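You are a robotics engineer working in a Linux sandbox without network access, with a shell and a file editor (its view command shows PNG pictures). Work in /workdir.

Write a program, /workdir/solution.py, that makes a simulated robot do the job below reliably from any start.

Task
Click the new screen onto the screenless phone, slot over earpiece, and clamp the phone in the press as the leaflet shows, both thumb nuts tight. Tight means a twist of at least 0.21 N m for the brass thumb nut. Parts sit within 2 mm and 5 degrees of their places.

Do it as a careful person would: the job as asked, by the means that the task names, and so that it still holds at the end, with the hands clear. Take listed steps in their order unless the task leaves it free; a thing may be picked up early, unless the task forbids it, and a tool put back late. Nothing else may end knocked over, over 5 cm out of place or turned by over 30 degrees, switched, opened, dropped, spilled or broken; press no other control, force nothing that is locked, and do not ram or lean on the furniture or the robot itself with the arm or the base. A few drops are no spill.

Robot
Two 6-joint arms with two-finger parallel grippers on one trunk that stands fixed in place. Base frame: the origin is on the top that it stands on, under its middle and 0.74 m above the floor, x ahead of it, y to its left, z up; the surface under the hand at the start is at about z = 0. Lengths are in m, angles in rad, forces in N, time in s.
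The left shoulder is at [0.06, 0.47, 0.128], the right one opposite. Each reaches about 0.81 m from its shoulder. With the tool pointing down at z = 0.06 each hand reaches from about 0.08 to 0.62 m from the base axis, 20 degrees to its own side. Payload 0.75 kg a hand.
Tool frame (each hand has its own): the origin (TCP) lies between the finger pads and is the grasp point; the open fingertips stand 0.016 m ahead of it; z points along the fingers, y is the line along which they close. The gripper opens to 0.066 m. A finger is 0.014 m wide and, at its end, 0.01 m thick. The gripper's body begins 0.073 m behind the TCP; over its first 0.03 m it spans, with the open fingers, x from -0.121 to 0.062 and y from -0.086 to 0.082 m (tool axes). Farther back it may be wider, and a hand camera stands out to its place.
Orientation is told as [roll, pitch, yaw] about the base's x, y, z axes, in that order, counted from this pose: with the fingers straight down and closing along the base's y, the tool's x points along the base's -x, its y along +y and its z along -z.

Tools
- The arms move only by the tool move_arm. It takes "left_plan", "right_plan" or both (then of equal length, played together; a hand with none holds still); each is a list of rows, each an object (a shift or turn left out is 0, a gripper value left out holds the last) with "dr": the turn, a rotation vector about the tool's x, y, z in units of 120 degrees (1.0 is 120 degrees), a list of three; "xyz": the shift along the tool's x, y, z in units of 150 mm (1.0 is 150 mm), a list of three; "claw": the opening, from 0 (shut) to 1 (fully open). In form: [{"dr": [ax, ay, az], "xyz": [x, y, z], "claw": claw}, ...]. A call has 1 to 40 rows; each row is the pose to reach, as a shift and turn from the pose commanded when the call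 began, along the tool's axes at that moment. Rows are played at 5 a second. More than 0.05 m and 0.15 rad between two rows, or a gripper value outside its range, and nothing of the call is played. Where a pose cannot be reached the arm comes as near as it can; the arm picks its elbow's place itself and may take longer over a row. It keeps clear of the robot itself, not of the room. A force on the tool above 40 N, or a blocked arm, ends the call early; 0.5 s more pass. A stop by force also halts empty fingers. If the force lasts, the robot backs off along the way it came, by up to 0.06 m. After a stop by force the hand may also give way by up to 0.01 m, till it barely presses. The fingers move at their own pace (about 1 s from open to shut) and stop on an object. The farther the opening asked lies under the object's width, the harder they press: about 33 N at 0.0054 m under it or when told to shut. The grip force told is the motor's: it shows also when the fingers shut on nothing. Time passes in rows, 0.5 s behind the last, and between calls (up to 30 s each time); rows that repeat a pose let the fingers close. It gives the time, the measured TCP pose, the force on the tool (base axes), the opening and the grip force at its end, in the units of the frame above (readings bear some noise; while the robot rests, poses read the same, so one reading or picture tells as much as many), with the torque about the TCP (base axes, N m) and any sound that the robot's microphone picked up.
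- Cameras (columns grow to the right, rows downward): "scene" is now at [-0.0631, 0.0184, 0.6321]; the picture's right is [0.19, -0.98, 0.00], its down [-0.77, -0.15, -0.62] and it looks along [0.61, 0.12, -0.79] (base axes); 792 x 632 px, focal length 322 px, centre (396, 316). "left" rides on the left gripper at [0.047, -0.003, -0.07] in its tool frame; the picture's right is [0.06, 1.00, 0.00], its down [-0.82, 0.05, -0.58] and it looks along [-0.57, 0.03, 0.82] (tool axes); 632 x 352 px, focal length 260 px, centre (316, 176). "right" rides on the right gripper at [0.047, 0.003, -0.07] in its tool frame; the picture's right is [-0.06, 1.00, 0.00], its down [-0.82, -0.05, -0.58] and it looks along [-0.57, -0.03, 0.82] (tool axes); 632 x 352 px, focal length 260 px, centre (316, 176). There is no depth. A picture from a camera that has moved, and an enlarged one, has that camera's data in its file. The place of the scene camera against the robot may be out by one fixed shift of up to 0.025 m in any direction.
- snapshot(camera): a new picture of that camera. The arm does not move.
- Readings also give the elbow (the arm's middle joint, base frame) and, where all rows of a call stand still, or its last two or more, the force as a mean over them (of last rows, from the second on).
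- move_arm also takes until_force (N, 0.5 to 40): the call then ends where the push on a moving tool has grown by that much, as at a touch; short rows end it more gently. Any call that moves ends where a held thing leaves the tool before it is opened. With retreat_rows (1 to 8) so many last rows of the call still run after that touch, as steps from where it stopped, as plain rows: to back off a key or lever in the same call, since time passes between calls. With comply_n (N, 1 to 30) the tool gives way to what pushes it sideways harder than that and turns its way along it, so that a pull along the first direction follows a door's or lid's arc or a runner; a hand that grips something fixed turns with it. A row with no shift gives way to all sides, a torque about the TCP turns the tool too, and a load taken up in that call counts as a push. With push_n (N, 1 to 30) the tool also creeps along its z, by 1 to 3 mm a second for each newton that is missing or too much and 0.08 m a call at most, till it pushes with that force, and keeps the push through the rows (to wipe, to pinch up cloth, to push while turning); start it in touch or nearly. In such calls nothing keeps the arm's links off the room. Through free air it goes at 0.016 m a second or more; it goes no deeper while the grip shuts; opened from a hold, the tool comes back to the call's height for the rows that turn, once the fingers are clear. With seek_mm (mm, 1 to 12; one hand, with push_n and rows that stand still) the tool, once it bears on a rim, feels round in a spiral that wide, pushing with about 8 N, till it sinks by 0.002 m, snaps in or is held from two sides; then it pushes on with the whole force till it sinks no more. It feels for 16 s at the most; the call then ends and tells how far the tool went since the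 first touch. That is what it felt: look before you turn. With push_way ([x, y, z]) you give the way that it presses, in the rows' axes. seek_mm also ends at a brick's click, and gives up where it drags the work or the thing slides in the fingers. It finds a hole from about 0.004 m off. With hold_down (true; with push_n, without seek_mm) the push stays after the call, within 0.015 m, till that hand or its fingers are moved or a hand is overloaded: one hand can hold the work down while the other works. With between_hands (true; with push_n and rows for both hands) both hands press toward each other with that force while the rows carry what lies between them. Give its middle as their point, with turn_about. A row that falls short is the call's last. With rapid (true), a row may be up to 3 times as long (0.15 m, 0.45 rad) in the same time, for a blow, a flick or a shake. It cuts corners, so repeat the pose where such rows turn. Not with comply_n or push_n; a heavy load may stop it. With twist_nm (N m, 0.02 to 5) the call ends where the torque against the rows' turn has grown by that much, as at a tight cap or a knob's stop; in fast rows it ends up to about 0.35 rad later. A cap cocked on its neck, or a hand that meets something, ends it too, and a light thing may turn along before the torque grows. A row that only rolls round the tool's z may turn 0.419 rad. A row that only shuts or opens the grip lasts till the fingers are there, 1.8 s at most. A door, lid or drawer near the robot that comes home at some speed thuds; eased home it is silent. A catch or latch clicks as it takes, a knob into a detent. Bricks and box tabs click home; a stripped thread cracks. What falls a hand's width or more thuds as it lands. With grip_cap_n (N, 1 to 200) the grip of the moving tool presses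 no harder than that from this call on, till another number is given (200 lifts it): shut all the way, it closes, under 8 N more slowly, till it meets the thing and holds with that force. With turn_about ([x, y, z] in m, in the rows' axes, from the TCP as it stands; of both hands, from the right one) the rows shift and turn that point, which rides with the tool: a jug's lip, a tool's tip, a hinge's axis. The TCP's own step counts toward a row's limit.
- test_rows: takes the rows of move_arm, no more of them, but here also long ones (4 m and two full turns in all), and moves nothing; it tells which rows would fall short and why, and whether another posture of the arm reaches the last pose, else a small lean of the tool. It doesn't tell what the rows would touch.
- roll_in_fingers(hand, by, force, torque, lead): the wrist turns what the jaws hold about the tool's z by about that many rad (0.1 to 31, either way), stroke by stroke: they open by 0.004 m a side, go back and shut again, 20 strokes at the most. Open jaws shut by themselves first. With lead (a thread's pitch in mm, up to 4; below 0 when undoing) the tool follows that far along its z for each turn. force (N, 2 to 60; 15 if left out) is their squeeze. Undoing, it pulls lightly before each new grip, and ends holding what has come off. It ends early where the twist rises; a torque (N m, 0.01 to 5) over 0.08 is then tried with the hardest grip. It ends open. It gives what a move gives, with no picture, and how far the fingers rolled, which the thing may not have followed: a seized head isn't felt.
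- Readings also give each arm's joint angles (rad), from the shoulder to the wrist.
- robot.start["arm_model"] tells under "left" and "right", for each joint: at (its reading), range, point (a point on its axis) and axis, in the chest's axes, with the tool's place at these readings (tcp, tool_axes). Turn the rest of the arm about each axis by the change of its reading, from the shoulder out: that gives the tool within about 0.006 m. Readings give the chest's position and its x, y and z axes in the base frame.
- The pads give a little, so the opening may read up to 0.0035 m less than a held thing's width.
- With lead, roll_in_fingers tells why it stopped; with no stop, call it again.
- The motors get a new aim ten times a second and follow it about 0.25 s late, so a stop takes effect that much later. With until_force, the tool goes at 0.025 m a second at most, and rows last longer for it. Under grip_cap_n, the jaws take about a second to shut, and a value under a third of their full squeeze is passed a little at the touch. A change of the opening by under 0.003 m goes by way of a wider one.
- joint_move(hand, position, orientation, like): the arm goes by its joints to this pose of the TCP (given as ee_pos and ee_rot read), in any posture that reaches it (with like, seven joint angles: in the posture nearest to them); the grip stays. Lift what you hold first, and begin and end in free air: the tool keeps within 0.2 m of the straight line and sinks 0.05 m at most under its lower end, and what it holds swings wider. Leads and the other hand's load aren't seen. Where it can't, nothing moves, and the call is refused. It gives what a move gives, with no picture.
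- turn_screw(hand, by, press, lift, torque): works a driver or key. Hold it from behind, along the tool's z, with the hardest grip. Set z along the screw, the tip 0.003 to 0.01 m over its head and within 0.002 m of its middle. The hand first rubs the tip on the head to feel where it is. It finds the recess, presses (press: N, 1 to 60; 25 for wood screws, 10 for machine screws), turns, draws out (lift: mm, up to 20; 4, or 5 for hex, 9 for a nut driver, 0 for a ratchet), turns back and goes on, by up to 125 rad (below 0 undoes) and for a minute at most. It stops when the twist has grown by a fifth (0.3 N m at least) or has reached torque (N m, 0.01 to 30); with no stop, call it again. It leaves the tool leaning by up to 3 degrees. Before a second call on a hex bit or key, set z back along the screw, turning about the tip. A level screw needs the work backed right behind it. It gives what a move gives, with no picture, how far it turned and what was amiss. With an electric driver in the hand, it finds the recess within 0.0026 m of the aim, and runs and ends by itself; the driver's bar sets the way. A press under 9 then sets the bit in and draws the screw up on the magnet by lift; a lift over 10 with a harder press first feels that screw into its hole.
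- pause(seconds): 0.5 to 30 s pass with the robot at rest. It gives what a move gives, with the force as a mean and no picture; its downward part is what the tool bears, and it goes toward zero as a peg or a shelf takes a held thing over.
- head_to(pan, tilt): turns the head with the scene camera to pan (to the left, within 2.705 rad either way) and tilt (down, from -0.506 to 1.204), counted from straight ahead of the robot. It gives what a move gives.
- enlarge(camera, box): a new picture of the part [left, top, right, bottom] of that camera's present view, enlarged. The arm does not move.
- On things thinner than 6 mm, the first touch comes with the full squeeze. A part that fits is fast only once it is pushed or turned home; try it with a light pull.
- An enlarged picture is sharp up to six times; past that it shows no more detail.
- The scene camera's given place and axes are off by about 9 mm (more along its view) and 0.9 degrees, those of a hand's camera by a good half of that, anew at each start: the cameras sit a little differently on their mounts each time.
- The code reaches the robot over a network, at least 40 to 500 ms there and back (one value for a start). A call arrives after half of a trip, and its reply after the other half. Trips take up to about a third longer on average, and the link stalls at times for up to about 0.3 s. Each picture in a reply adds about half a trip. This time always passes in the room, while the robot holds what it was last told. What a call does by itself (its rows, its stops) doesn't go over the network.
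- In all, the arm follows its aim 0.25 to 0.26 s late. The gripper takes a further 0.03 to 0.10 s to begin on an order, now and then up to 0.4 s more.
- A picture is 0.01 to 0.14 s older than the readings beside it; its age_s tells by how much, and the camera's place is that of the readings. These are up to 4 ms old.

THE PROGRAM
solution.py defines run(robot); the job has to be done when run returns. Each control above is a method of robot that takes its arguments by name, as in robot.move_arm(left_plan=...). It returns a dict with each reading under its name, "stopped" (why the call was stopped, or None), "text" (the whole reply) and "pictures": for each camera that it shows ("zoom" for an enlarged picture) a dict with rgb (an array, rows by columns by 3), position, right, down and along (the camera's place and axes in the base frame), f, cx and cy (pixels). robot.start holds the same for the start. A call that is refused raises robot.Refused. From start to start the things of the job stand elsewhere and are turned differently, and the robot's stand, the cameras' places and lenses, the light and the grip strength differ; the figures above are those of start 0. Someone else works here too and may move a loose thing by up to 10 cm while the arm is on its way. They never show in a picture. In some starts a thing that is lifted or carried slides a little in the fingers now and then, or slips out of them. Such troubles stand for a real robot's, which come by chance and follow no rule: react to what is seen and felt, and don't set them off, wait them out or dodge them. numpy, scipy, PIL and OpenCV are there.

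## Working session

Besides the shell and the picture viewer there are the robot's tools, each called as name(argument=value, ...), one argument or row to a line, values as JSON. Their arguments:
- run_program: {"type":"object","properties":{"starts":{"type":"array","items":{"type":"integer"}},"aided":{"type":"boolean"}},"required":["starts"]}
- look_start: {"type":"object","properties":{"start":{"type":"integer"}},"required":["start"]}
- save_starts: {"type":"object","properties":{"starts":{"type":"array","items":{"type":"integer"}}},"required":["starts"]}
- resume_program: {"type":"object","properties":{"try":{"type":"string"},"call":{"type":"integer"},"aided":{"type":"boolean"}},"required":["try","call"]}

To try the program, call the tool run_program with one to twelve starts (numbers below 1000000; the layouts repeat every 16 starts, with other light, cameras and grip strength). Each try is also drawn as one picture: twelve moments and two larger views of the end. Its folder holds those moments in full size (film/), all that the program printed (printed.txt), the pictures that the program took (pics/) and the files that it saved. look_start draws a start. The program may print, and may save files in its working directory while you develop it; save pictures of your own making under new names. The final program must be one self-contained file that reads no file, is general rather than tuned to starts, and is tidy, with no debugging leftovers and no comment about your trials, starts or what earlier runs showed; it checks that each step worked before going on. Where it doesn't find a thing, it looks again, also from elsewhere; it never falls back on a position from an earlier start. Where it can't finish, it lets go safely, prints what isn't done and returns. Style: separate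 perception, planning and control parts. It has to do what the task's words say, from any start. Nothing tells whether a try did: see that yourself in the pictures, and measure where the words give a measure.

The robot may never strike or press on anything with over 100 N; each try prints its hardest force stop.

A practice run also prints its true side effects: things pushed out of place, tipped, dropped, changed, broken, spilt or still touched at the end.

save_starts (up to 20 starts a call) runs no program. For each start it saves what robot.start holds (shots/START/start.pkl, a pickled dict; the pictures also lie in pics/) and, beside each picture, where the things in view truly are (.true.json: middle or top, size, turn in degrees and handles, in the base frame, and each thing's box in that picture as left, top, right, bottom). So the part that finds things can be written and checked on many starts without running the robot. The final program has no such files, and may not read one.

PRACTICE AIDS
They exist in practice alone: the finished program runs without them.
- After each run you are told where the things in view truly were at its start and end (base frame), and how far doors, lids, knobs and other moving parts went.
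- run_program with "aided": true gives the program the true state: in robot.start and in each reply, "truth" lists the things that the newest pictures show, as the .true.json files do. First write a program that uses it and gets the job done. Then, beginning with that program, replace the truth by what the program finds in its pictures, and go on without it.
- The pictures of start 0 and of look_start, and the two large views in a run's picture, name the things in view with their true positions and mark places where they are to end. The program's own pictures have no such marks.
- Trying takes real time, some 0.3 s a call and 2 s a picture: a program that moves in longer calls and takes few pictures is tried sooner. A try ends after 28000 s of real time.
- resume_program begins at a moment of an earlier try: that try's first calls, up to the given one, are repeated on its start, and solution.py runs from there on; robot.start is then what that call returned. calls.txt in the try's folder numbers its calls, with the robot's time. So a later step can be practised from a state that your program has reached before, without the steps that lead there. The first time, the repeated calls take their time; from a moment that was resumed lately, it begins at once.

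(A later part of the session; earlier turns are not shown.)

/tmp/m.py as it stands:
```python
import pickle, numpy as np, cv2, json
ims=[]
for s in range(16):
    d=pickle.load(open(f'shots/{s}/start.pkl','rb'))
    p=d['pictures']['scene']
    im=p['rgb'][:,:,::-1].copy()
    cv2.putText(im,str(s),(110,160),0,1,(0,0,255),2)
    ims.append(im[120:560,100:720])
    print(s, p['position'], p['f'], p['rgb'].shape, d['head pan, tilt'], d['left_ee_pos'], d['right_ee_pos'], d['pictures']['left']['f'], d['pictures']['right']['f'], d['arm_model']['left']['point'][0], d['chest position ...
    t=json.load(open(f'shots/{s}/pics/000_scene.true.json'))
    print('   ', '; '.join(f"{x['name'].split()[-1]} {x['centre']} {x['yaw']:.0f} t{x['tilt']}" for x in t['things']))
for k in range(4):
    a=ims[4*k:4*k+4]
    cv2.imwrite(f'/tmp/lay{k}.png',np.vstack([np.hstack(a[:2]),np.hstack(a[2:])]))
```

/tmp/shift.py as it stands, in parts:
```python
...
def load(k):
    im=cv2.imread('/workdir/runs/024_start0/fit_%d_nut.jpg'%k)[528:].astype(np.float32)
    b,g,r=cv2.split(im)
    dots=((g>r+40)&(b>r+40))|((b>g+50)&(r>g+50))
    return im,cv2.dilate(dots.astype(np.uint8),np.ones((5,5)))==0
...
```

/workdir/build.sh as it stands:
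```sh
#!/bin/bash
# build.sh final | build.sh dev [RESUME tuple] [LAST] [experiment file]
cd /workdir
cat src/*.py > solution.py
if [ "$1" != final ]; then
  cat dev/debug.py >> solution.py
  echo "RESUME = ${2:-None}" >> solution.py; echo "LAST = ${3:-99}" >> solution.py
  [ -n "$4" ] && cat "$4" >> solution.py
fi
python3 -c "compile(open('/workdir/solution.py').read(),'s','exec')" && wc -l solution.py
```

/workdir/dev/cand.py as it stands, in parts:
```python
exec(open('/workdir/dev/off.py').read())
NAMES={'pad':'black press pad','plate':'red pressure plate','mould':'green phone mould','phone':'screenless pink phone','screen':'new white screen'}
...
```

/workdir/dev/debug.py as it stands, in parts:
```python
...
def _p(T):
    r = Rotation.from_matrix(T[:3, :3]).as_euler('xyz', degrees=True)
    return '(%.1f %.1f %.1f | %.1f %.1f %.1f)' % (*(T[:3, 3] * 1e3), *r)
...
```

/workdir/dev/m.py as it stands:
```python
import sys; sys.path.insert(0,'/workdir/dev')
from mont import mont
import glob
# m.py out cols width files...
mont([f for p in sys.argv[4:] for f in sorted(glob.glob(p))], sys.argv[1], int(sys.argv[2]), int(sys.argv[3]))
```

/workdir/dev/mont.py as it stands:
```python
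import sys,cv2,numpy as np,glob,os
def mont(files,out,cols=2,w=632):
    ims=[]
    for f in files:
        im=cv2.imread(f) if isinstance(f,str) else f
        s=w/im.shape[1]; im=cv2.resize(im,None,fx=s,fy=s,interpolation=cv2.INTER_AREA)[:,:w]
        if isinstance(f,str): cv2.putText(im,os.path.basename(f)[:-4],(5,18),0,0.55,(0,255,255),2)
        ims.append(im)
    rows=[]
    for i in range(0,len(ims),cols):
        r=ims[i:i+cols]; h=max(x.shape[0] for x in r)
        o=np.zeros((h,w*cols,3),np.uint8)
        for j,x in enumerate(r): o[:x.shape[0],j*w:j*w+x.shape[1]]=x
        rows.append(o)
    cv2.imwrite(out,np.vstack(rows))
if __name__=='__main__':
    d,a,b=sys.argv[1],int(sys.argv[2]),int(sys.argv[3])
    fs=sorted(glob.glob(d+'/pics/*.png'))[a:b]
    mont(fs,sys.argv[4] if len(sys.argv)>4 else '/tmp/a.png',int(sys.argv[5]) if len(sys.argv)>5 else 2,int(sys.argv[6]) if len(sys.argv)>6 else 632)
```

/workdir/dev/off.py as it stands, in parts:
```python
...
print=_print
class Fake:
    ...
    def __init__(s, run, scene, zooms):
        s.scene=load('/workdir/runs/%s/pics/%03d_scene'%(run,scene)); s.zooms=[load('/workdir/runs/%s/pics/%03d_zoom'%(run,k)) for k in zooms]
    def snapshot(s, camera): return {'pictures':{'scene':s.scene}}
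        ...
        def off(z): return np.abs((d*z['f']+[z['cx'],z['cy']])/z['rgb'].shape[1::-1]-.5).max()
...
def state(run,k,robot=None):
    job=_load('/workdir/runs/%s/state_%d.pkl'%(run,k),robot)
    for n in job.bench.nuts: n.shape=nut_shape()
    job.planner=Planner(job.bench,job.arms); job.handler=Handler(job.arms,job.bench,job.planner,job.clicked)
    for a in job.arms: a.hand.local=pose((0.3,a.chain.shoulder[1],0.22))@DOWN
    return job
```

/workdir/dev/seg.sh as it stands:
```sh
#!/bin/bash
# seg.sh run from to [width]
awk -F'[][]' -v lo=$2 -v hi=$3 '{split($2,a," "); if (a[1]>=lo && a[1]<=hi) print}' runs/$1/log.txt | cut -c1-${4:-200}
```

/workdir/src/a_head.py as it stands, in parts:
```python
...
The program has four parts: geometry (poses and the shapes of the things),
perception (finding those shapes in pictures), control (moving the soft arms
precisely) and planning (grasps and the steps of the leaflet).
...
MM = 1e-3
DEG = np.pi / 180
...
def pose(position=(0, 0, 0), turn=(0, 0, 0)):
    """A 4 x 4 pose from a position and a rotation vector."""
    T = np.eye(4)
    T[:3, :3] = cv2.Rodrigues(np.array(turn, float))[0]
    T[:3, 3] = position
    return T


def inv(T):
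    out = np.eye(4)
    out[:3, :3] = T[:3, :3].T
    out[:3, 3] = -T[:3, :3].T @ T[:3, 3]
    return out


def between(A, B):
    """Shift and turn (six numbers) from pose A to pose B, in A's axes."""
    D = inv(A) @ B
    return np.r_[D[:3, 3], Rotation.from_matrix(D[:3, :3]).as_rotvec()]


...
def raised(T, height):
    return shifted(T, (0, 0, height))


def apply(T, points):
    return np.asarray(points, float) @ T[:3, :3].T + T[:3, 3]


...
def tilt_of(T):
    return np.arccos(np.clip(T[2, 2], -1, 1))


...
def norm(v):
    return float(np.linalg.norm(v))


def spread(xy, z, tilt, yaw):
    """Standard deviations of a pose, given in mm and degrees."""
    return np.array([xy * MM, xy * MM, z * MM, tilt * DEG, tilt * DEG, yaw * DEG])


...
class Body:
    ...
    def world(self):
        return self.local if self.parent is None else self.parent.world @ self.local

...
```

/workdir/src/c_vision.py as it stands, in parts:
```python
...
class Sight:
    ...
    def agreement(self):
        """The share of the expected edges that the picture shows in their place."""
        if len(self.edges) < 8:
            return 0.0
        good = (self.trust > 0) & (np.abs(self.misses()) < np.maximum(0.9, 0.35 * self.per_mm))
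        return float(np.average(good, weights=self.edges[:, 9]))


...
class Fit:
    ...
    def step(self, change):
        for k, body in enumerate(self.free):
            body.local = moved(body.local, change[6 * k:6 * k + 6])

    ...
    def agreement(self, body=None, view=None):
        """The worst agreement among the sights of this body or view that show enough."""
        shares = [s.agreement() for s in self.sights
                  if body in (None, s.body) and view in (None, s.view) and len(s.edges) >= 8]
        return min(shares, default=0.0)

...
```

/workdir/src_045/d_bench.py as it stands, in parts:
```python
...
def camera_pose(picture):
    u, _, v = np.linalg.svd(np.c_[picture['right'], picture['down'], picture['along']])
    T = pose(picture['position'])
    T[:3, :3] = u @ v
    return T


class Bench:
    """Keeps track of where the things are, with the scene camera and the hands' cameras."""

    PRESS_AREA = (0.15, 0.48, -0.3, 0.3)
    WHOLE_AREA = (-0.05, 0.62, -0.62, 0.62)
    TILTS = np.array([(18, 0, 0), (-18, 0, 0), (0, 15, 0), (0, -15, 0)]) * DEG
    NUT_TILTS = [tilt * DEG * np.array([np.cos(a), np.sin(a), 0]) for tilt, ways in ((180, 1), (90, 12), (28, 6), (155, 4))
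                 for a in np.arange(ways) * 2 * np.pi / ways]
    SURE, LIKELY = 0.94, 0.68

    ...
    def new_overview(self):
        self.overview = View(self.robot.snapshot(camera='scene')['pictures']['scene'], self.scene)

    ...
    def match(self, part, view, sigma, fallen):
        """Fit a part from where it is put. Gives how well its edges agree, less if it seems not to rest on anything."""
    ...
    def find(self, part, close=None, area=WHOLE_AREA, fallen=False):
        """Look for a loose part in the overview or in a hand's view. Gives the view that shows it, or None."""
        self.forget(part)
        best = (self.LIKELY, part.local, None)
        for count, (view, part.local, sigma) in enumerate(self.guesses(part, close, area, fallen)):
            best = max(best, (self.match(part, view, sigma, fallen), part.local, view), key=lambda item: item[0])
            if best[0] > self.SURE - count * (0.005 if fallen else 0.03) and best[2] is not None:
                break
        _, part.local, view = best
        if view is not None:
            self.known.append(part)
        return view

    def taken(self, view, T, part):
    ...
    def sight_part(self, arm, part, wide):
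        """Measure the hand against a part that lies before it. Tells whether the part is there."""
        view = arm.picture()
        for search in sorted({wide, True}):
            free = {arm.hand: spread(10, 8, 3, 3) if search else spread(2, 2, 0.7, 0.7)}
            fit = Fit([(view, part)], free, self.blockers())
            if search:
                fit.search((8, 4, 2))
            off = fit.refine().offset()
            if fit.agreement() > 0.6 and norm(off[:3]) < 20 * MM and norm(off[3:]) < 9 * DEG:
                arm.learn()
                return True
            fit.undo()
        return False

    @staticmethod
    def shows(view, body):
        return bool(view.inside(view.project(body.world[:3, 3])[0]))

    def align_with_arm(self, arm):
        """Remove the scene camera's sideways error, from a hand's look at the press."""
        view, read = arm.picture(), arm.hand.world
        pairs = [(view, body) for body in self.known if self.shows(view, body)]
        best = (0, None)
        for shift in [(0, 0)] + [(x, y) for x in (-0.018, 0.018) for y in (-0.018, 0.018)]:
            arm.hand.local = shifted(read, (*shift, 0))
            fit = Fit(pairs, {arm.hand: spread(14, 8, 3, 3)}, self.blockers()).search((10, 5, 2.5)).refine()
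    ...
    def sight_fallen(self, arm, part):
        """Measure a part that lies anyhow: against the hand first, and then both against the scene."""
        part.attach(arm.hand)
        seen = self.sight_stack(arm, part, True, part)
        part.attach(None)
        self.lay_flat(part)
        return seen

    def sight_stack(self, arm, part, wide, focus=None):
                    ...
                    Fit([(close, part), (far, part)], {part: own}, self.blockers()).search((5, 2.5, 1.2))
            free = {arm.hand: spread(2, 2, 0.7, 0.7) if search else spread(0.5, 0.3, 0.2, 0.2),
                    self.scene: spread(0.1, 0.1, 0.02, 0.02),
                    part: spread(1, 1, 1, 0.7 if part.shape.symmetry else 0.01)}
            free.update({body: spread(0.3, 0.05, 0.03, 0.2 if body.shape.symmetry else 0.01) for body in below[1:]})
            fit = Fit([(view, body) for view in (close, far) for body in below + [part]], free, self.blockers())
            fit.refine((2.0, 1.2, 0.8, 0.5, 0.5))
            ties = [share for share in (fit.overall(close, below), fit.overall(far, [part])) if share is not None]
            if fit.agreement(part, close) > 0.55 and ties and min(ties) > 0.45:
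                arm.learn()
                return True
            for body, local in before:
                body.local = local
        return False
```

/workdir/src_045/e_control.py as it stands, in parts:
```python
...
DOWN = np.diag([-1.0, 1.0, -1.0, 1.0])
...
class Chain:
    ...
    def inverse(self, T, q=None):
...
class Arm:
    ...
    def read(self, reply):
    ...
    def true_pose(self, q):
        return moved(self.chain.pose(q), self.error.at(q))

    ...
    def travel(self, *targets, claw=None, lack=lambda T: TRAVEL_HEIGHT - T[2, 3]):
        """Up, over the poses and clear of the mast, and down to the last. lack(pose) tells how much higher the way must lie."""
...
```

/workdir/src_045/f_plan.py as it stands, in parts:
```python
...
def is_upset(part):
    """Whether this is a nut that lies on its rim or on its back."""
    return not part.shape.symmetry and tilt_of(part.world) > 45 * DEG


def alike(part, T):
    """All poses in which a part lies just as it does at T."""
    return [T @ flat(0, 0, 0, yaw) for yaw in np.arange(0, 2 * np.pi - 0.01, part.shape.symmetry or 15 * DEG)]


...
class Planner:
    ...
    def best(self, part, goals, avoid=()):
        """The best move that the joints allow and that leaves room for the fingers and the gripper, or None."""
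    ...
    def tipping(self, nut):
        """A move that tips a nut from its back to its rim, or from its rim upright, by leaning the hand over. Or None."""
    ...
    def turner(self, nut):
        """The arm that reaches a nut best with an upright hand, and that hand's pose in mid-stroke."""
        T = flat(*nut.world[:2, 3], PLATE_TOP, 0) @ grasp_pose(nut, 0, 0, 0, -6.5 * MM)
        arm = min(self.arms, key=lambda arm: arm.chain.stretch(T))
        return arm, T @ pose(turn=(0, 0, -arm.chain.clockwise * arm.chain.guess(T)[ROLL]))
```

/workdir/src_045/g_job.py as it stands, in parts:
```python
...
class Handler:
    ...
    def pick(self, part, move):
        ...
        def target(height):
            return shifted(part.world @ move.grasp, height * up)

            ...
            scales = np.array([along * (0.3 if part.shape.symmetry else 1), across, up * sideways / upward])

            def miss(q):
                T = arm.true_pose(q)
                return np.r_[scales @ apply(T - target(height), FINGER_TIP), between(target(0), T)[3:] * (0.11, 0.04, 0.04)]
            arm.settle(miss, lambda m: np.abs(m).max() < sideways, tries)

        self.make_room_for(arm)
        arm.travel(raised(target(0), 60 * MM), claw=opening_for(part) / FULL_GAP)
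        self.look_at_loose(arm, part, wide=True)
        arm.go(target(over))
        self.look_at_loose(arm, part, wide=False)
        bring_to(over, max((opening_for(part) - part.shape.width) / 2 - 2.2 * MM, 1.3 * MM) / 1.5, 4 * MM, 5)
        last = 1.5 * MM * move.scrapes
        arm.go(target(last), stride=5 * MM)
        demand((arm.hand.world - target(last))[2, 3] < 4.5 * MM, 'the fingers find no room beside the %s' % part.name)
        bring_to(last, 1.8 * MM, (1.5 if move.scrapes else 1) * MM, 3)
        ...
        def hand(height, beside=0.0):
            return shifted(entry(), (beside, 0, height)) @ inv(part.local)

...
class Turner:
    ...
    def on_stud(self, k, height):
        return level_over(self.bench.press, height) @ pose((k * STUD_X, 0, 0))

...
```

```bash
cd /workdir && python3 - <<'E'
p='src/d_bench.py'; s=open(p).read()
s=s.replace('''    @staticmethod
    def slack(part):
        return spread(4.5, 4, 5, 3) if part.shape.symmetry else spread(3.5, 3.5, 5, 0.01)
''','''    @staticmethod
    def slack(part):
        return spread(4.5, 4, 5, 3) if part.shape.symmetry else spread(3.5, 3.5, 5, 0.01)
''')
s=s.replace('''            if fit.agreement() > 0.6 and norm(off[:3]) < 20 * MM and norm(off[3:]) < 9 * DEG:''','''            if fit.agreement() > 0.6 and is_within(off, 20 * MM, 9 * DEG):''')
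s=s.replace('''            if fit.agreement(part, close) > 0.55 and ties and min(ties) > 0.45:
''','''            plausible = is_within(between(before[0][1], arm.hand.local), 16 * MM, 7.5 * DEG)
            if fit.agreement(part, close) > 0.55 and ties and min(ties) > 0.45 and plausible:
''')
open(p,'w').write(s)
p='src/a_head.py'; s=open(p).read()
s=s.replace('''def spread(xy, z, tilt, yaw):''','''def is_within(step, shift, turn):
    return norm(step[:3]) < shift and norm(step[3:]) < turn


def spread(xy, z, tilt, yaw):''')
open(p,'w').write(s)
p='src/g_job.py'; s=open(p).read()
s=s.replace("arm.travel(raised(target(0), 60 * MM), claw","arm.travel(raised(target(0), (38 if is_upset(part) else 60) * MM), claw")
open(p,'w').write(s)
E
cat > /tmp/t222.py <<'E'
exec(open('/workdir/dev/off.py').read())
run='045_start222'
class F2(Fake):
    def snapshot(s,camera): return {'pictures':{camera: s.scene if camera=='scene' else s.hand}}
f=F2(run,224,[225,226,227,228])
job=state(run,7,f); b=job.bench; arm=job.arms[1]
nut=min(b.nuts,key=lambda n:norm(n.world[:2,3]-(0.23,-0.12)))
b.new_overview(); b.find(nut,fallen=True); T0=nut.world.copy()
def setup(h,z):
    f.hand=load('/workdir/runs/%s/pics/%03d_right'%(run,h)); f.zooms=[load('/workdir/runs/%s/pics/%03d_zoom'%(run,z))]
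    arm.q=arm.chain.inverse(camera_pose(f.hand)@inv(arm.mount)); arm.hand.local=arm.true_pose(arm.q); arm.gap=0.0443
    for k, blade in zip((-1, 1), arm.blades): blade.local = pose((0, k * arm.gap / 2, 0))
    arm.learn=lambda:None
    nut.local=T0.copy()
for tilt in (5,10,15):
  Bench.slack=staticmethod(lambda part: spread(3.5,3.5,tilt,0.01))
  for h,z in ((231,232),(245,246)):
    setup(h,z); print('tilt',tilt); b.sight_fallen(arm,nut); print('   ->',np.degrees(tilt_of(nut.world)))
    b.sight_fallen(arm,nut); print('   again ->',np.degrees(tilt_of(nut.world)))
E
python3 /tmp/t222.py 2>&1 | sed -e 's/c.press.*c.nut/c.nut/; s/f.press.*f.nut/f.nut/' | cut -c1-170
```

```text
[29s] find nut True (304.8 -134.3 57.7 | -41.1 -8.2 17.9) f.nut:0.90/81
tilt 5
[33s] stack nut True {} hand moved (-0.11 -1.36 0.70 | -0.55 -0.16 -0.05) err (-1.57 -0.74 -1.40 | -1.50 2.56 2.07)
[33s]        c.nut:0.59/79 f.nut:0.68/80
[33s]        part moved (1.91 5.86 -2.80 | 17.50 -2.30 0.01) in press (-95.7 15.9 51.2 | -23.3 -10.4 -71.0) in hand (1.0 -8.7 -74.3 | -23.4 -9.8 1.3)
   -> 25.304951660681102
[36s] stack nut True {} hand moved (0.02 -0.33 0.05 | -0.13 -0.03 -0.03) err (-1.57 -0.74 -1.40 | -1.50 2.56 2.07)
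[36s]        c.nut:0.72/79 f.nut:0.62/80
[36s]        part moved (0.45 2.15 -0.67 | 6.65 -0.86 -0.01) in press (-94.0 15.7 49.8 | -16.5 -11.3 -70.7) in hand (1.7 -7.0 -75.7 | -16.7 -10.6 1.6)
   again -> 19.82935808586819
tilt 5
[39s] stack nut False {} hand moved (0.00 0.00 0.00 | 0.00 0.00 0.00) err (-1.58 -0.72 -1.46 | -1.51 2.56 2.05)
[39s]        c.nut:0.54/79 f.nut:0.63/81
[39s]        part moved (0.00 0.00 0.00 | 0.00 0.00 0.00) in press (-98.5 18.2 57.6 | -41.1 -8.3 -72.2) in hand (-2.0 -11.9 -67.4 | -40.6 -8.2 0.1)
   -> 41.756849804996186
[42s] stack nut False {} hand moved (0.00 0.00 0.00 | 0.00 0.00 0.00) err (-1.58 -0.72 -1.46 | -1.51 2.56 2.05)
[42s]        c.nut:0.54/79 f.nut:0.63/81
[42s]        part moved (0.00 0.00 0.00 | 0.00 0.00 0.00) in press (-98.5 18.2 57.6 | -41.1 -8.3 -72.2) in hand (-2.0 -11.9 -67.4 | -40.6 -8.2 0.1)
   again -> 41.756849804996186
tilt 10
[45s] stack nut True {} hand moved (0.13 -2.03 0.48 | -0.84 -0.24 -0.09) err (-1.57 -0.74 -1.40 | -1.50 2.56 2.07)
[45s]        c.nut:0.75/74 f.nut:0.67/81
[45s]        part moved (5.68 9.80 -1.86 | 29.95 -15.59 0.10) in press (-91.4 13.2 50.2 | -12.0 -22.4 -65.1) in hand (5.0 -5.1 -75.6 | -12.4 -21.6 7.3)
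   -> 25.133874561439555
[48s] stack nut True {} hand moved (-0.06 -0.02 -0.03 | -0.02 0.03 -0.00) err (-1.57 -0.74 -1.40 | -1.50 2.56 2.07)
[48s]        c.nut:0.76/74 f.nut:0.63/82
[48s]        part moved (0.17 0.24 0.03 | 0.95 -1.04 0.00) in press (-91.1 13.1 50.2 | -11.2 -23.4 -64.9) in hand (5.1 -4.9 -75.6 | -11.5 -22.6 7.5)
   again -> 25.624907376602113
tilt 10
[50s] stack nut True {} hand moved (0.30 -1.64 0.30 | -0.68 -0.28 -0.07) err (-1.58 -0.72 -1.46 | -1.51 2.56 2.05)
[50s]        c.nut:0.66/78 f.nut:0.66/81
[50s]        part moved (2.53 8.09 -3.20 | 23.15 -3.11 -0.05) in press (-94.3 15.7 50.0 | -17.5 -11.3 -70.7) in hand (1.6 -7.8 -74.7 | -17.7 -10.9 1.5)
   -> 20.686270689235428
[53s] stack nut True {} hand moved (-0.32 0.44 -0.32 | 0.16 0.23 0.06) err (-1.58 -0.72 -1.46 | -1.51 2.56 2.05)
[53s]        c.nut:0.98/79 f.nut:0.99/80
[53s]        part moved (8.40 2.88 3.59 | 11.61 -34.42 0.13) in press (-87.9 9.7 54.4 | -10.3 -44.5 -61.4) in hand (9.3 -3.8 -70.6 | -10.3 -44.3 10.9)
   again -> 45.29720877648824
tilt 15
[55s] stack nut True {} hand moved (-0.19 -1.60 0.70 | -0.66 -0.11 -0.04) err (-1.57 -0.74 -1.40 | -1.50 2.56 2.07)
[55s]        c.nut:0.73/78 f.nut:0.68/80
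[55s]        part moved (2.64 7.55 -2.60 | 22.60 -4.99 0.16) in press (-94.2 15.4 50.4 | -18.3 -12.7 -69.6) in hand (1.9 -7.3 -75.1 | -18.5 -12.1 2.7)
   -> 22.05772762221225
[58s] stack nut True {} hand moved (0.24 -0.54 -0.25 | -0.26 -0.08 -0.06) err (-1.57 -0.74 -1.40 | -1.50 2.56 2.07)
[58s]        c.nut:0.71/74 f.nut:0.62/82
[58s]        part moved (3.19 2.64 -0.68 | 8.70 -11.07 0.08) in press (-91.1 13.1 49.9 | -10.2 -23.5 -66.7) in hand (5.2 -4.9 -75.9 | -10.7 -22.8 5.7)
   again -> 25.37824634865792
tilt 15
[61s] stack nut True {} hand moved (0.34 -1.55 0.47 | -0.66 -0.33 -0.05) err (-1.58 -0.72 -1.46 | -1.51 2.56 2.05)
[61s]        c.nut:0.76/78 f.nut:0.45/80
[61s]        part moved (0.18 8.89 -1.86 | 28.07 4.80 -0.01) in press (-93.6 18.4 49.9 | -12.1 -4.4 -74.4) in hand (-0.8 -6.4 -74.5 | -12.3 -4.0 -2.1)
   -> 12.826192921358928
[64s] stack nut True {} hand moved (-0.05 -0.11 -0.45 | -0.03 0.12 -0.00) err (-1.58 -0.72 -1.46 | -1.51 2.56 2.05)
[64s]        c.nut:0.73/74 f.nut:0.60/81
[64s]        part moved (5.69 1.09 -0.09 | 3.61 -20.25 0.05) in press (-91.1 13.3 50.5 | -9.4 -24.2 -70.4) in hand (5.0 -5.5 -74.5 | -9.6 -23.8 1.9)
   again -> 25.71682560149712
```

```bash
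cd /workdir && python3 - <<'E'
p='src/d_bench.py'; s=open(p).read()
s=s.replace('''        _, part.local, view = best
        if view is not None:
            self.known.append(part)
        return view
''','''        score, part.local, view = best
        if view is None:
            return None
        if fallen and part in self.nuts and score < self.SURE:
            part.local = mirrored(part, view.camera.world[:3, 3])
            if self.match(part, view, spread(2, 2, 6, 0.01), fallen) < score:
                part.local = best[1]
        self.known.append(part)
        return view
''')
s=s.replace('''class Bench:
''','''def mirrored(part, eye):
    """The other pose in which a round part's face looks the same from a point."""
    axis = part.world[:3, 2] * np.sign(part.world[:3, 2] @ (eye - part.world[:3, 3]))
    face = apply(part.world, (0, 0, part.shape.top * (axis @ part.world[:3, 2] > 0)))
    hinge = np.cross(axis, (eye - face) / norm(eye - face))
    return pose(face, 2 * np.arcsin(norm(hinge)) * hinge / max(norm(hinge), 1e-9)) @ pose(-face) @ part.world


class Bench:
''')
open(p,'w').write(s)
E
cat >> /tmp/t222.py <<'E'
E
python3 - <<'E'
s=open('/tmp/t222.py').read()
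s=s[:s.index('for tilt in (5')]+'''
print(_p(nut.world), np.degrees(tilt_of(nut.world)))
setup(231,232); b.sight_fallen(arm,nut); print(np.degrees(tilt_of(nut.world)))
goals=alike(nut,job.turner.on_stud(-1,55*MM))
t=time.time(); m=job.planner.best(nut,goals); print(m and (m.cost,_p(m.source@m.grasp@DOWN)),time.time()-t)
t=time.time(); m=job.planner.tipping(nut); print(m and (m.cost,_p(m.source@m.grasp@DOWN),_p(m.goal)),time.time()-t)
'''
open('/tmp/t222.py','w').write(s)
E
python3 /tmp/t222.py 2>&1 | sed -e 's/c.press.*c.nut/c.nut/; s/f.press.*f.nut/f.nut/' | cut -c1-170
```

```text
[30s] find nut True (311.7 -122.7 56.6 | -16.0 -42.9 38.5) f.nut:0.98/81
(311.7 -122.7 56.6 | -16.0 -42.9 38.5) 45.209272085967605
[32s] stack nut True {} hand moved (-0.36 -1.14 0.54 | -0.46 0.00 -0.02) err (-1.57 -0.74 -1.40 | -1.50 2.56 2.07)
[32s]        c.nut:0.99/79 f.nut:0.96/80
[32s]        part moved (-0.64 -0.47 -1.72 | -1.07 0.20 -0.00) in press (-87.8 9.7 54.4 | -16.5 -43.0 -52.0) in hand (9.3 -3.1 -71.3 | -16.3 -42.5 20.2)
45.30042964929121
[33s] plan nut ('0.43', 'right', 'grasp', '(0.0 0.0 17.8 | 0.0 0.0 0.0)', 'goal', '(322.9 -119.8 55.0 | 0.0 0.0 60.1)')
(np.float64(0.42920488617355534), '(301.0 -126.8 67.0 | 12.9 -43.8 -3.6)') 0.4004957675933838
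(np.float64(0.6461585446132087), '(307.3 -125.1 74.0 | -0.0 -15.0 14.6)', '(199.7 -121.0 0.8 | 1.7 5.5 91.7)') 2.108611583709717
```

```bash
cd /workdir && dev/seg.sh 045_start211 40 66 200 | grep -vE "travel/park" | cut -c1-200; grep -E "TURN" runs/045_start208/log.txt | awk '{printf "%s:%s%s ", $4,$7,$8}'; echo;  grep -E "TURN" runs/045_start210/log.txt | awk '{printf "%s:%s%s ", $4,$7,$8}'; ./build.sh dev None 99
```

```text
[ 40  806s]     l go/pick 6 rows; at (267.5 -89.8 44.0 | 0.1 -24.8 -95.6) lag [ 1.4  1.7 -2.3 -2.8  3.5 -2.1] F [-1.0, 1.2, -1.7] Tz 0.07 gap 66.0
[ 41  809s] part phone True {} hand moved (-0.22 -0.34 -0.10 | 0.06 0.13 -0.16) err (0.10 -5.11 0.01 | 0.29 -0.08 -3.81)
[ 41  809s]        c.phone:0.96/181
[ 41  809s]        tip in part [-14.89  -0.96  14.16]
[ 42  811s]     l nudge/settle 3 rows; at (268.8 -91.6 45.3 | 0.5 -25.2 -95.7) lag [-0.6  0.1 -1.6 -0.3 -3.9 -5.2] F [1.2, -2.7, -0.2] Tz 0.04 gap 66.0
[ 43  814s]     l go/pick 6 rows; at (267.5 -89.6 27.3 | 0.2 -25.0 -95.3) lag [ 2.2 -2.2  4.7 -4.4 -4.6  3.1] F [0.6, -2.3, -0.2] Tz -0.02 gap 66.0
[ 44  817s]     l grip/pick/attempt 1 rows; at (267.5 -89.6 27.8 | 0.2 -25.0 -95.3) lag [ 1.9 -2.5  3.5 -3.6 -2.4  2.6] F [0.2, 0.4, 0.4] Tz -0.02 gap 58.4
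[ 45  824s]     l travel/carry 18 rows; at (233.1 178.6 67.9 | 0.3 -24.8 -91.2) lag [ 1.8  2.7 -0.6 -4.7 -1.5  1.2] F [-0.2, 0.6, -2.6] Tz 0.04 gap 58.3
[ 46  828s] held phone True c.phone:0.94/210 moved (-0.31 -0.54 0.78 | -0.09 0.05 0.27) in hand (10.7 0.1 -19.3 | -0.1 25.0 0.3)
[ 47  834s]     l go/bring_over 11 rows; at (319.2 179.9 54.4 | 0.5 -24.7 -91.5) lag [ -1.2  -5.3  -0.  -11.3   3.2   5.9] F [-2.1, 1.4, -1.9] Tz 0.04 gap 58.3
[ 49  842s] stack phone False {} hand moved (0.00 0.00 0.00 | 0.00 0.00 0.00) err (0.28 -1.86 0.00 | 0.16 -0.07 -3.69)
[ 49  842s]        c.press:0.36/39 c.phone:0.91/209 f.press:0.79/142 f.mould:0.93/140 f.phone:0.94/136
[ 49  842s]        part moved (0.00 0.00 0.00 | 0.00 0.00 0.00) in press (1.1 -0.4 41.3 | 0.4 0.3 179.8) in hand (10.7 0.1 -19.3 | -0.1 25.0 0.3)
[ 49  842s] Trying again: the phone is not to be seen in the hand.
[ 50  851s]     l travel/carry 16 rows; at (268.1 -90.2 39.7 | 0.3 -25.1 -95.9) lag [-0.4  0.8 -0.   2.4 -1.4 -6.3] F [0.8, -1.0, -1.3] Tz -0.01 gap 58.3
[ 51  855s]     l go/set_down 6 rows; at (267.9 -90.0 27.4 | 0.3 -25.3 -95.8) lag [-0.5 -5.3  2.6  3.4 -0.7 -4.3] F [-0.4, 0.4, 0.8] Tz -0.03 gap 58.3
[ 52  857s]     l grip/let_go/set_down 1 rows; at (268.8 -90.7 27.8 | 0.6 -25.4 -95.9) lag [-0.6 -4.7  0.8  1.  -3.8 -4.2] F [-1.0, 1.3, -0.6] Tz 0.03 gap 65.5
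[ 53  860s]     l go/let_go 5 rows; at (268.9 -90.8 63.5 | 0.7 -25.5 -96.1) lag [-0.4 -1.3  0.5  1.  -0.5 -4.7] F [-1.5, 1.2, -0.9] Tz 0.04 gap 65.5
[ 54  862s]     l grip/back_out/install 1 rows; at (268.6 -90.4 63.8 | 0.6 -25.4 -96.1) lag [-0.6 -2.2  0.7  2.   2.3 -5.5] F [-2.2, 3.1, -1.1] Tz 0.02 gap 65.5
[ 58  880s] find phone True (267.3 -108.6 12.2 | 0.3 0.1 -95.5) f.phone:1.00/222
[ 59  886s]     r travel/inspect 21 rows; at (266.4 -103.3 74.6 | -0.1 -0.3 84.6) lag [ 4.1 -3.2  0.8  0.2 -3.   1. ] F [0.1, 0.9, 1.3] Tz -0.01 gap 65.7
[ 61  894s] stack phone True {} hand moved (-7.21 7.13 1.23 | 1.19 -1.22 -1.16) err (-7.21 7.13 1.23 | 1.19 -1.22 -1.16)
[ 61  894s]        c.press:0.93/129 c.mould:0.90/118 c.phone:0.98/160 f.press:0.86/33 f.phone:0.95/126
[ 61  894s]        part moved (8.12 4.64 3.19 | -1.54 -1.19 -1.14) in press (-269.7 48.7 13.9 | 0.1 0.1 175.2) in hand (-13.6 -5.9 -59.2 | -1.4 -1.4 178.7)
[ 61  894s] plan phone ('3.33', 'left', 'grasp', '(-18.1 0.0 13.5 | 0.0 -25.0 0.0)', 'goal', '(318.5 160.8 22.0 | 0.0 0.0 -90.8)')
[ 64  910s]     l travel/pick 30 rows; at (267.2 -91.5 87.6 | 0.3 -24.9 -95.7) lag [ 4.1  3.3 -6.9 -6.7  2.3  5.1] F [1.3, -0.5, -1.2] Tz 0.03 gap 65.5
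[ 65  913s] part phone True {} hand moved (0.38 -0.32 0.07 | 0.10 0.05 -0.05) err (0.45 -5.36 0.11 | 0.39 -0.06 -3.81)
[ 65  913s]        c.phone:0.99/136
[ 65  913s]        tip in part [-13.89  -1.09  57.39]
[ 66  916s]     l go/pick 6 rows; at (268.5 -88.5 43.0 | 0.1 -24.8 -95.5) lag [-1.  -1.8  8.  -1.9 -4.2 -0.6] F [-0.4, 1.4, -1.8] Tz 0.03 gap 65.5
1:0.06S 0:0.02S 1:0.05S 0:0.06S 1:-0.01S 0:0.06S 1:0.06S 0:0.06S 1:0.07S 0:0.06S 1:0.36S 0:0.31S 1:0.35S 
1:-0.01S 0:0.04S 1:0.09S 0:-0.00S 1:0.02S 0:0.03S 1:0.03S 0:0.04S 1:0.07S 0:0.02p 1:0.39S 0:0.35S 1:0.36S 2502 solution.py
```

```bash
cd /workdir && dev/seg.sh 045_start211 66 92 200 | grep -E "stack|c.press|bring_over" | cut -c1-200; cd runs/045_start211; python3 ../../dev/m.py /tmp/a.png 2 900 fit_049_stack.jpg $(ls fit_07*_stack.jpg | head -1)
```

```text
[ 72  940s]     l go/bring_over 10 rows; at (319.6 179.4 52.5 | 0.5 -24.9 -91.1) lag [-0.6  0.3 -0.5 -7.8 -1.6  0.4] F [0.5, -0.3, -1.5] Tz 0.0 gap 58.4
[ 74  948s] stack phone True {} hand moved (0.26 1.15 0.43 | -0.08 -0.10 0.14) err (0.60 -0.77 0.41 | 0.08 -0.17 -3.52)
[ 74  948s]        c.press:0.81/34 c.phone:0.90/209 f.press:0.81/142 f.mould:0.94/136 f.phone:0.96/137
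[ 75  953s]     l go/bring_over 3 rows; at (320.1 179.2 43.5 | 0.5 -25.1 -91.2) lag [-4.  -0.5 -2.3 -2.5  3.8 -6.3] F [0.6, -0.6, -1.0] Tz 0.01 gap 58.4
[ 78  963s] stack phone True {} hand moved (-0.41 -0.29 -0.30 | 0.45 -0.01 -0.13) err (0.20 -1.04 0.11 | 0.53 -0.19 -3.66)
[ 78  963s]        c.press:0.74/73 c.phone:0.96/208 f.press:0.83/141 f.mould:0.97/116 f.phone:0.96/136
[ 84  983s] stack phone True {} hand moved (-0.22 -0.10 -0.37 | -0.25 -0.31 0.02) err (-0.03 -1.13 -0.26 | 0.27 -0.50 -3.64)
[ 84  983s]        c.press:0.77/72 c.phone:0.94/208 f.press:0.82/141 f.mould:0.97/120 f.phone:0.95/137
[ 87  994s] stack phone True {} hand moved (0.26 -0.02 0.18 | 0.11 0.48 -0.09) err (0.24 -1.16 -0.05 | 0.39 -0.02 -3.72)
[ 87  994s]        c.press:0.75/84 c.mould:0.79/45 c.phone:0.97/207 f.press:0.83/152 f.mould:1.00/96 f.phone:0.97/135
[ 91 1005s] stack phone True {} hand moved (-0.14 0.29 0.19 | 0.02 0.05 -0.04) err (0.07 -0.91 0.13 | 0.40 0.02 -3.75)
[ 91 1005s]        c.press:0.84/95 c.mould:0.97/51 c.phone:0.98/160 f.press:0.84/167 f.mould:0.99/128 f.phone:0.98/154
```

View /tmp/a.png

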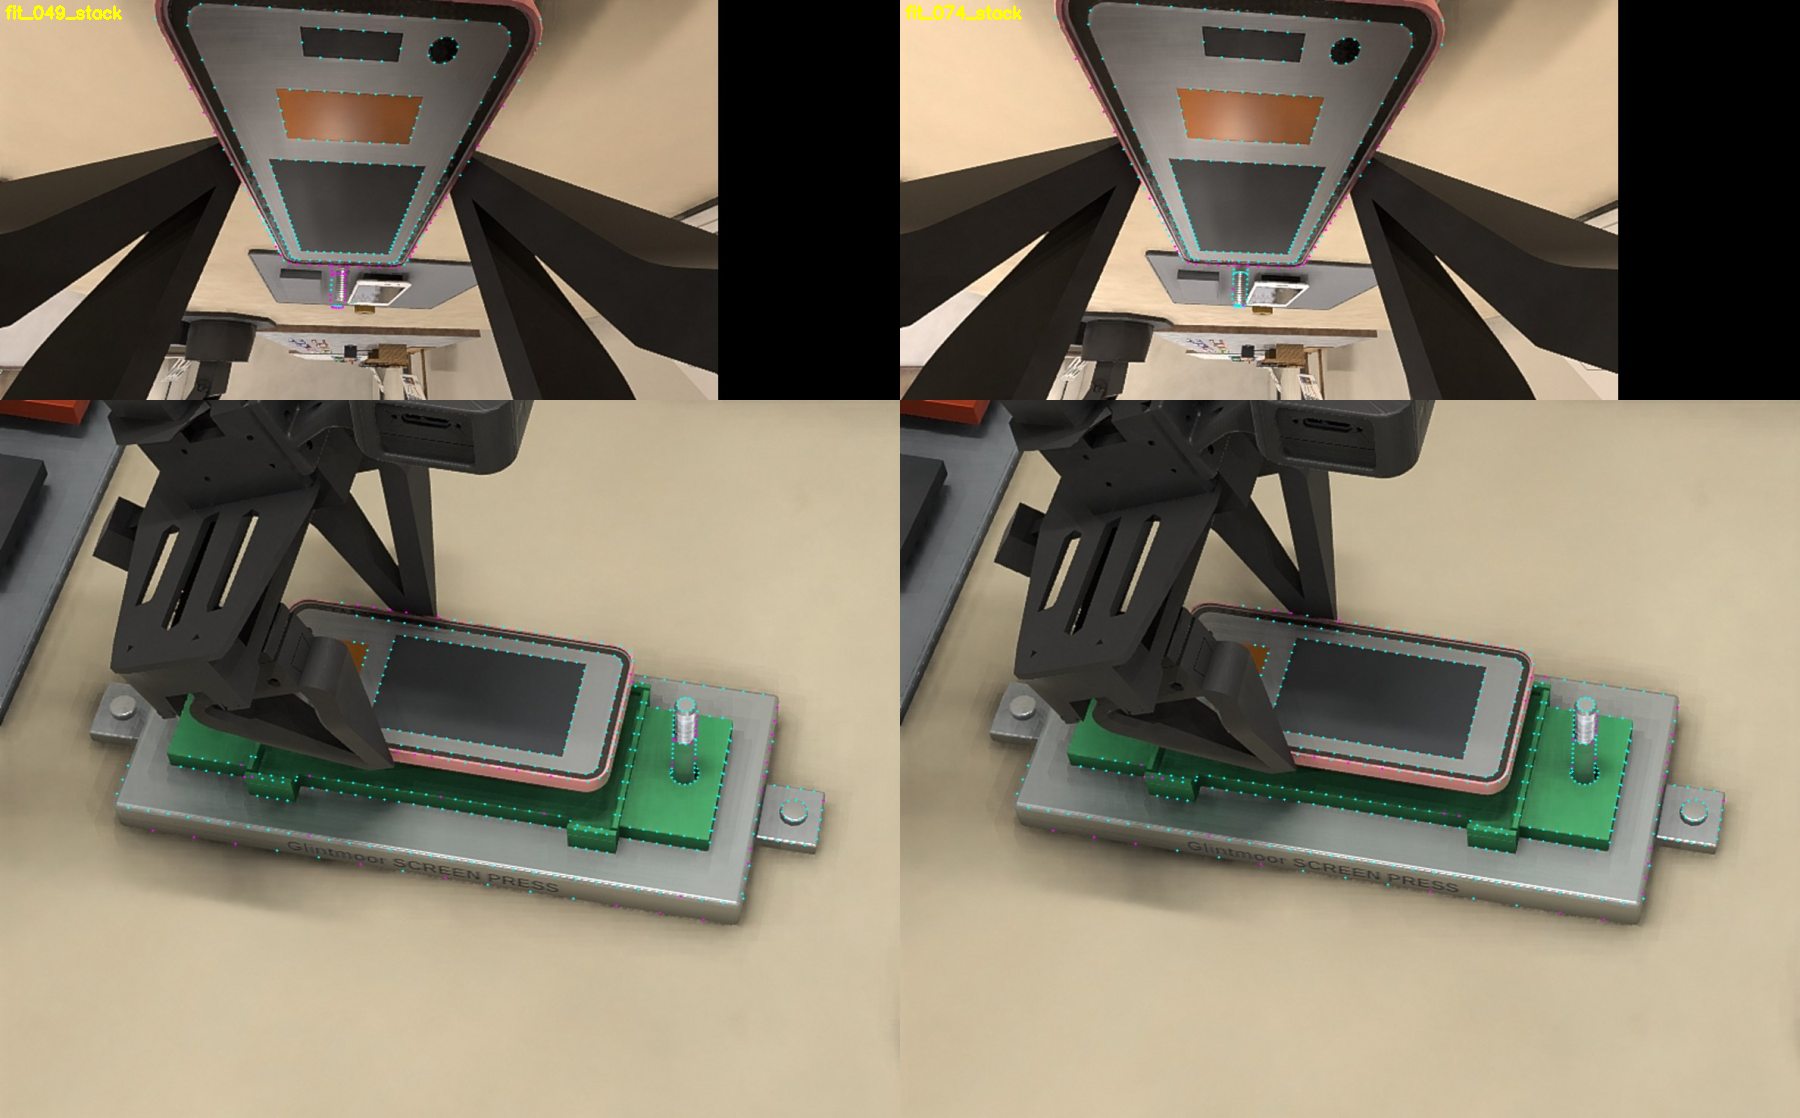

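```bash
cd /workdir && python3 - <<'E'
p='src/d_bench.py'; s=open(p).read()
s=s.replace('''            plausible = is_within(between(before[0][1], arm.hand.local), 16 * MM, 7.5 * DEG)
            if fit.agreement(part, close) > 0.55 and ties and min(ties) > 0.45 and plausible:
''','''            tied = ties and min(ties) > (0.3 if max(ties) > 0.85 else 0.45)
            plausible = is_within(between(before[0][1], arm.hand.local), 16 * MM, 7.5 * DEG)
            if fit.agreement(part, close) > 0.55 and tied and plausible:
''')
open(p,'w').write(s)
E
./build.sh dev None 99; rm -rf src_046; cp -r src src_046
```

```text
2503 solution.py
```

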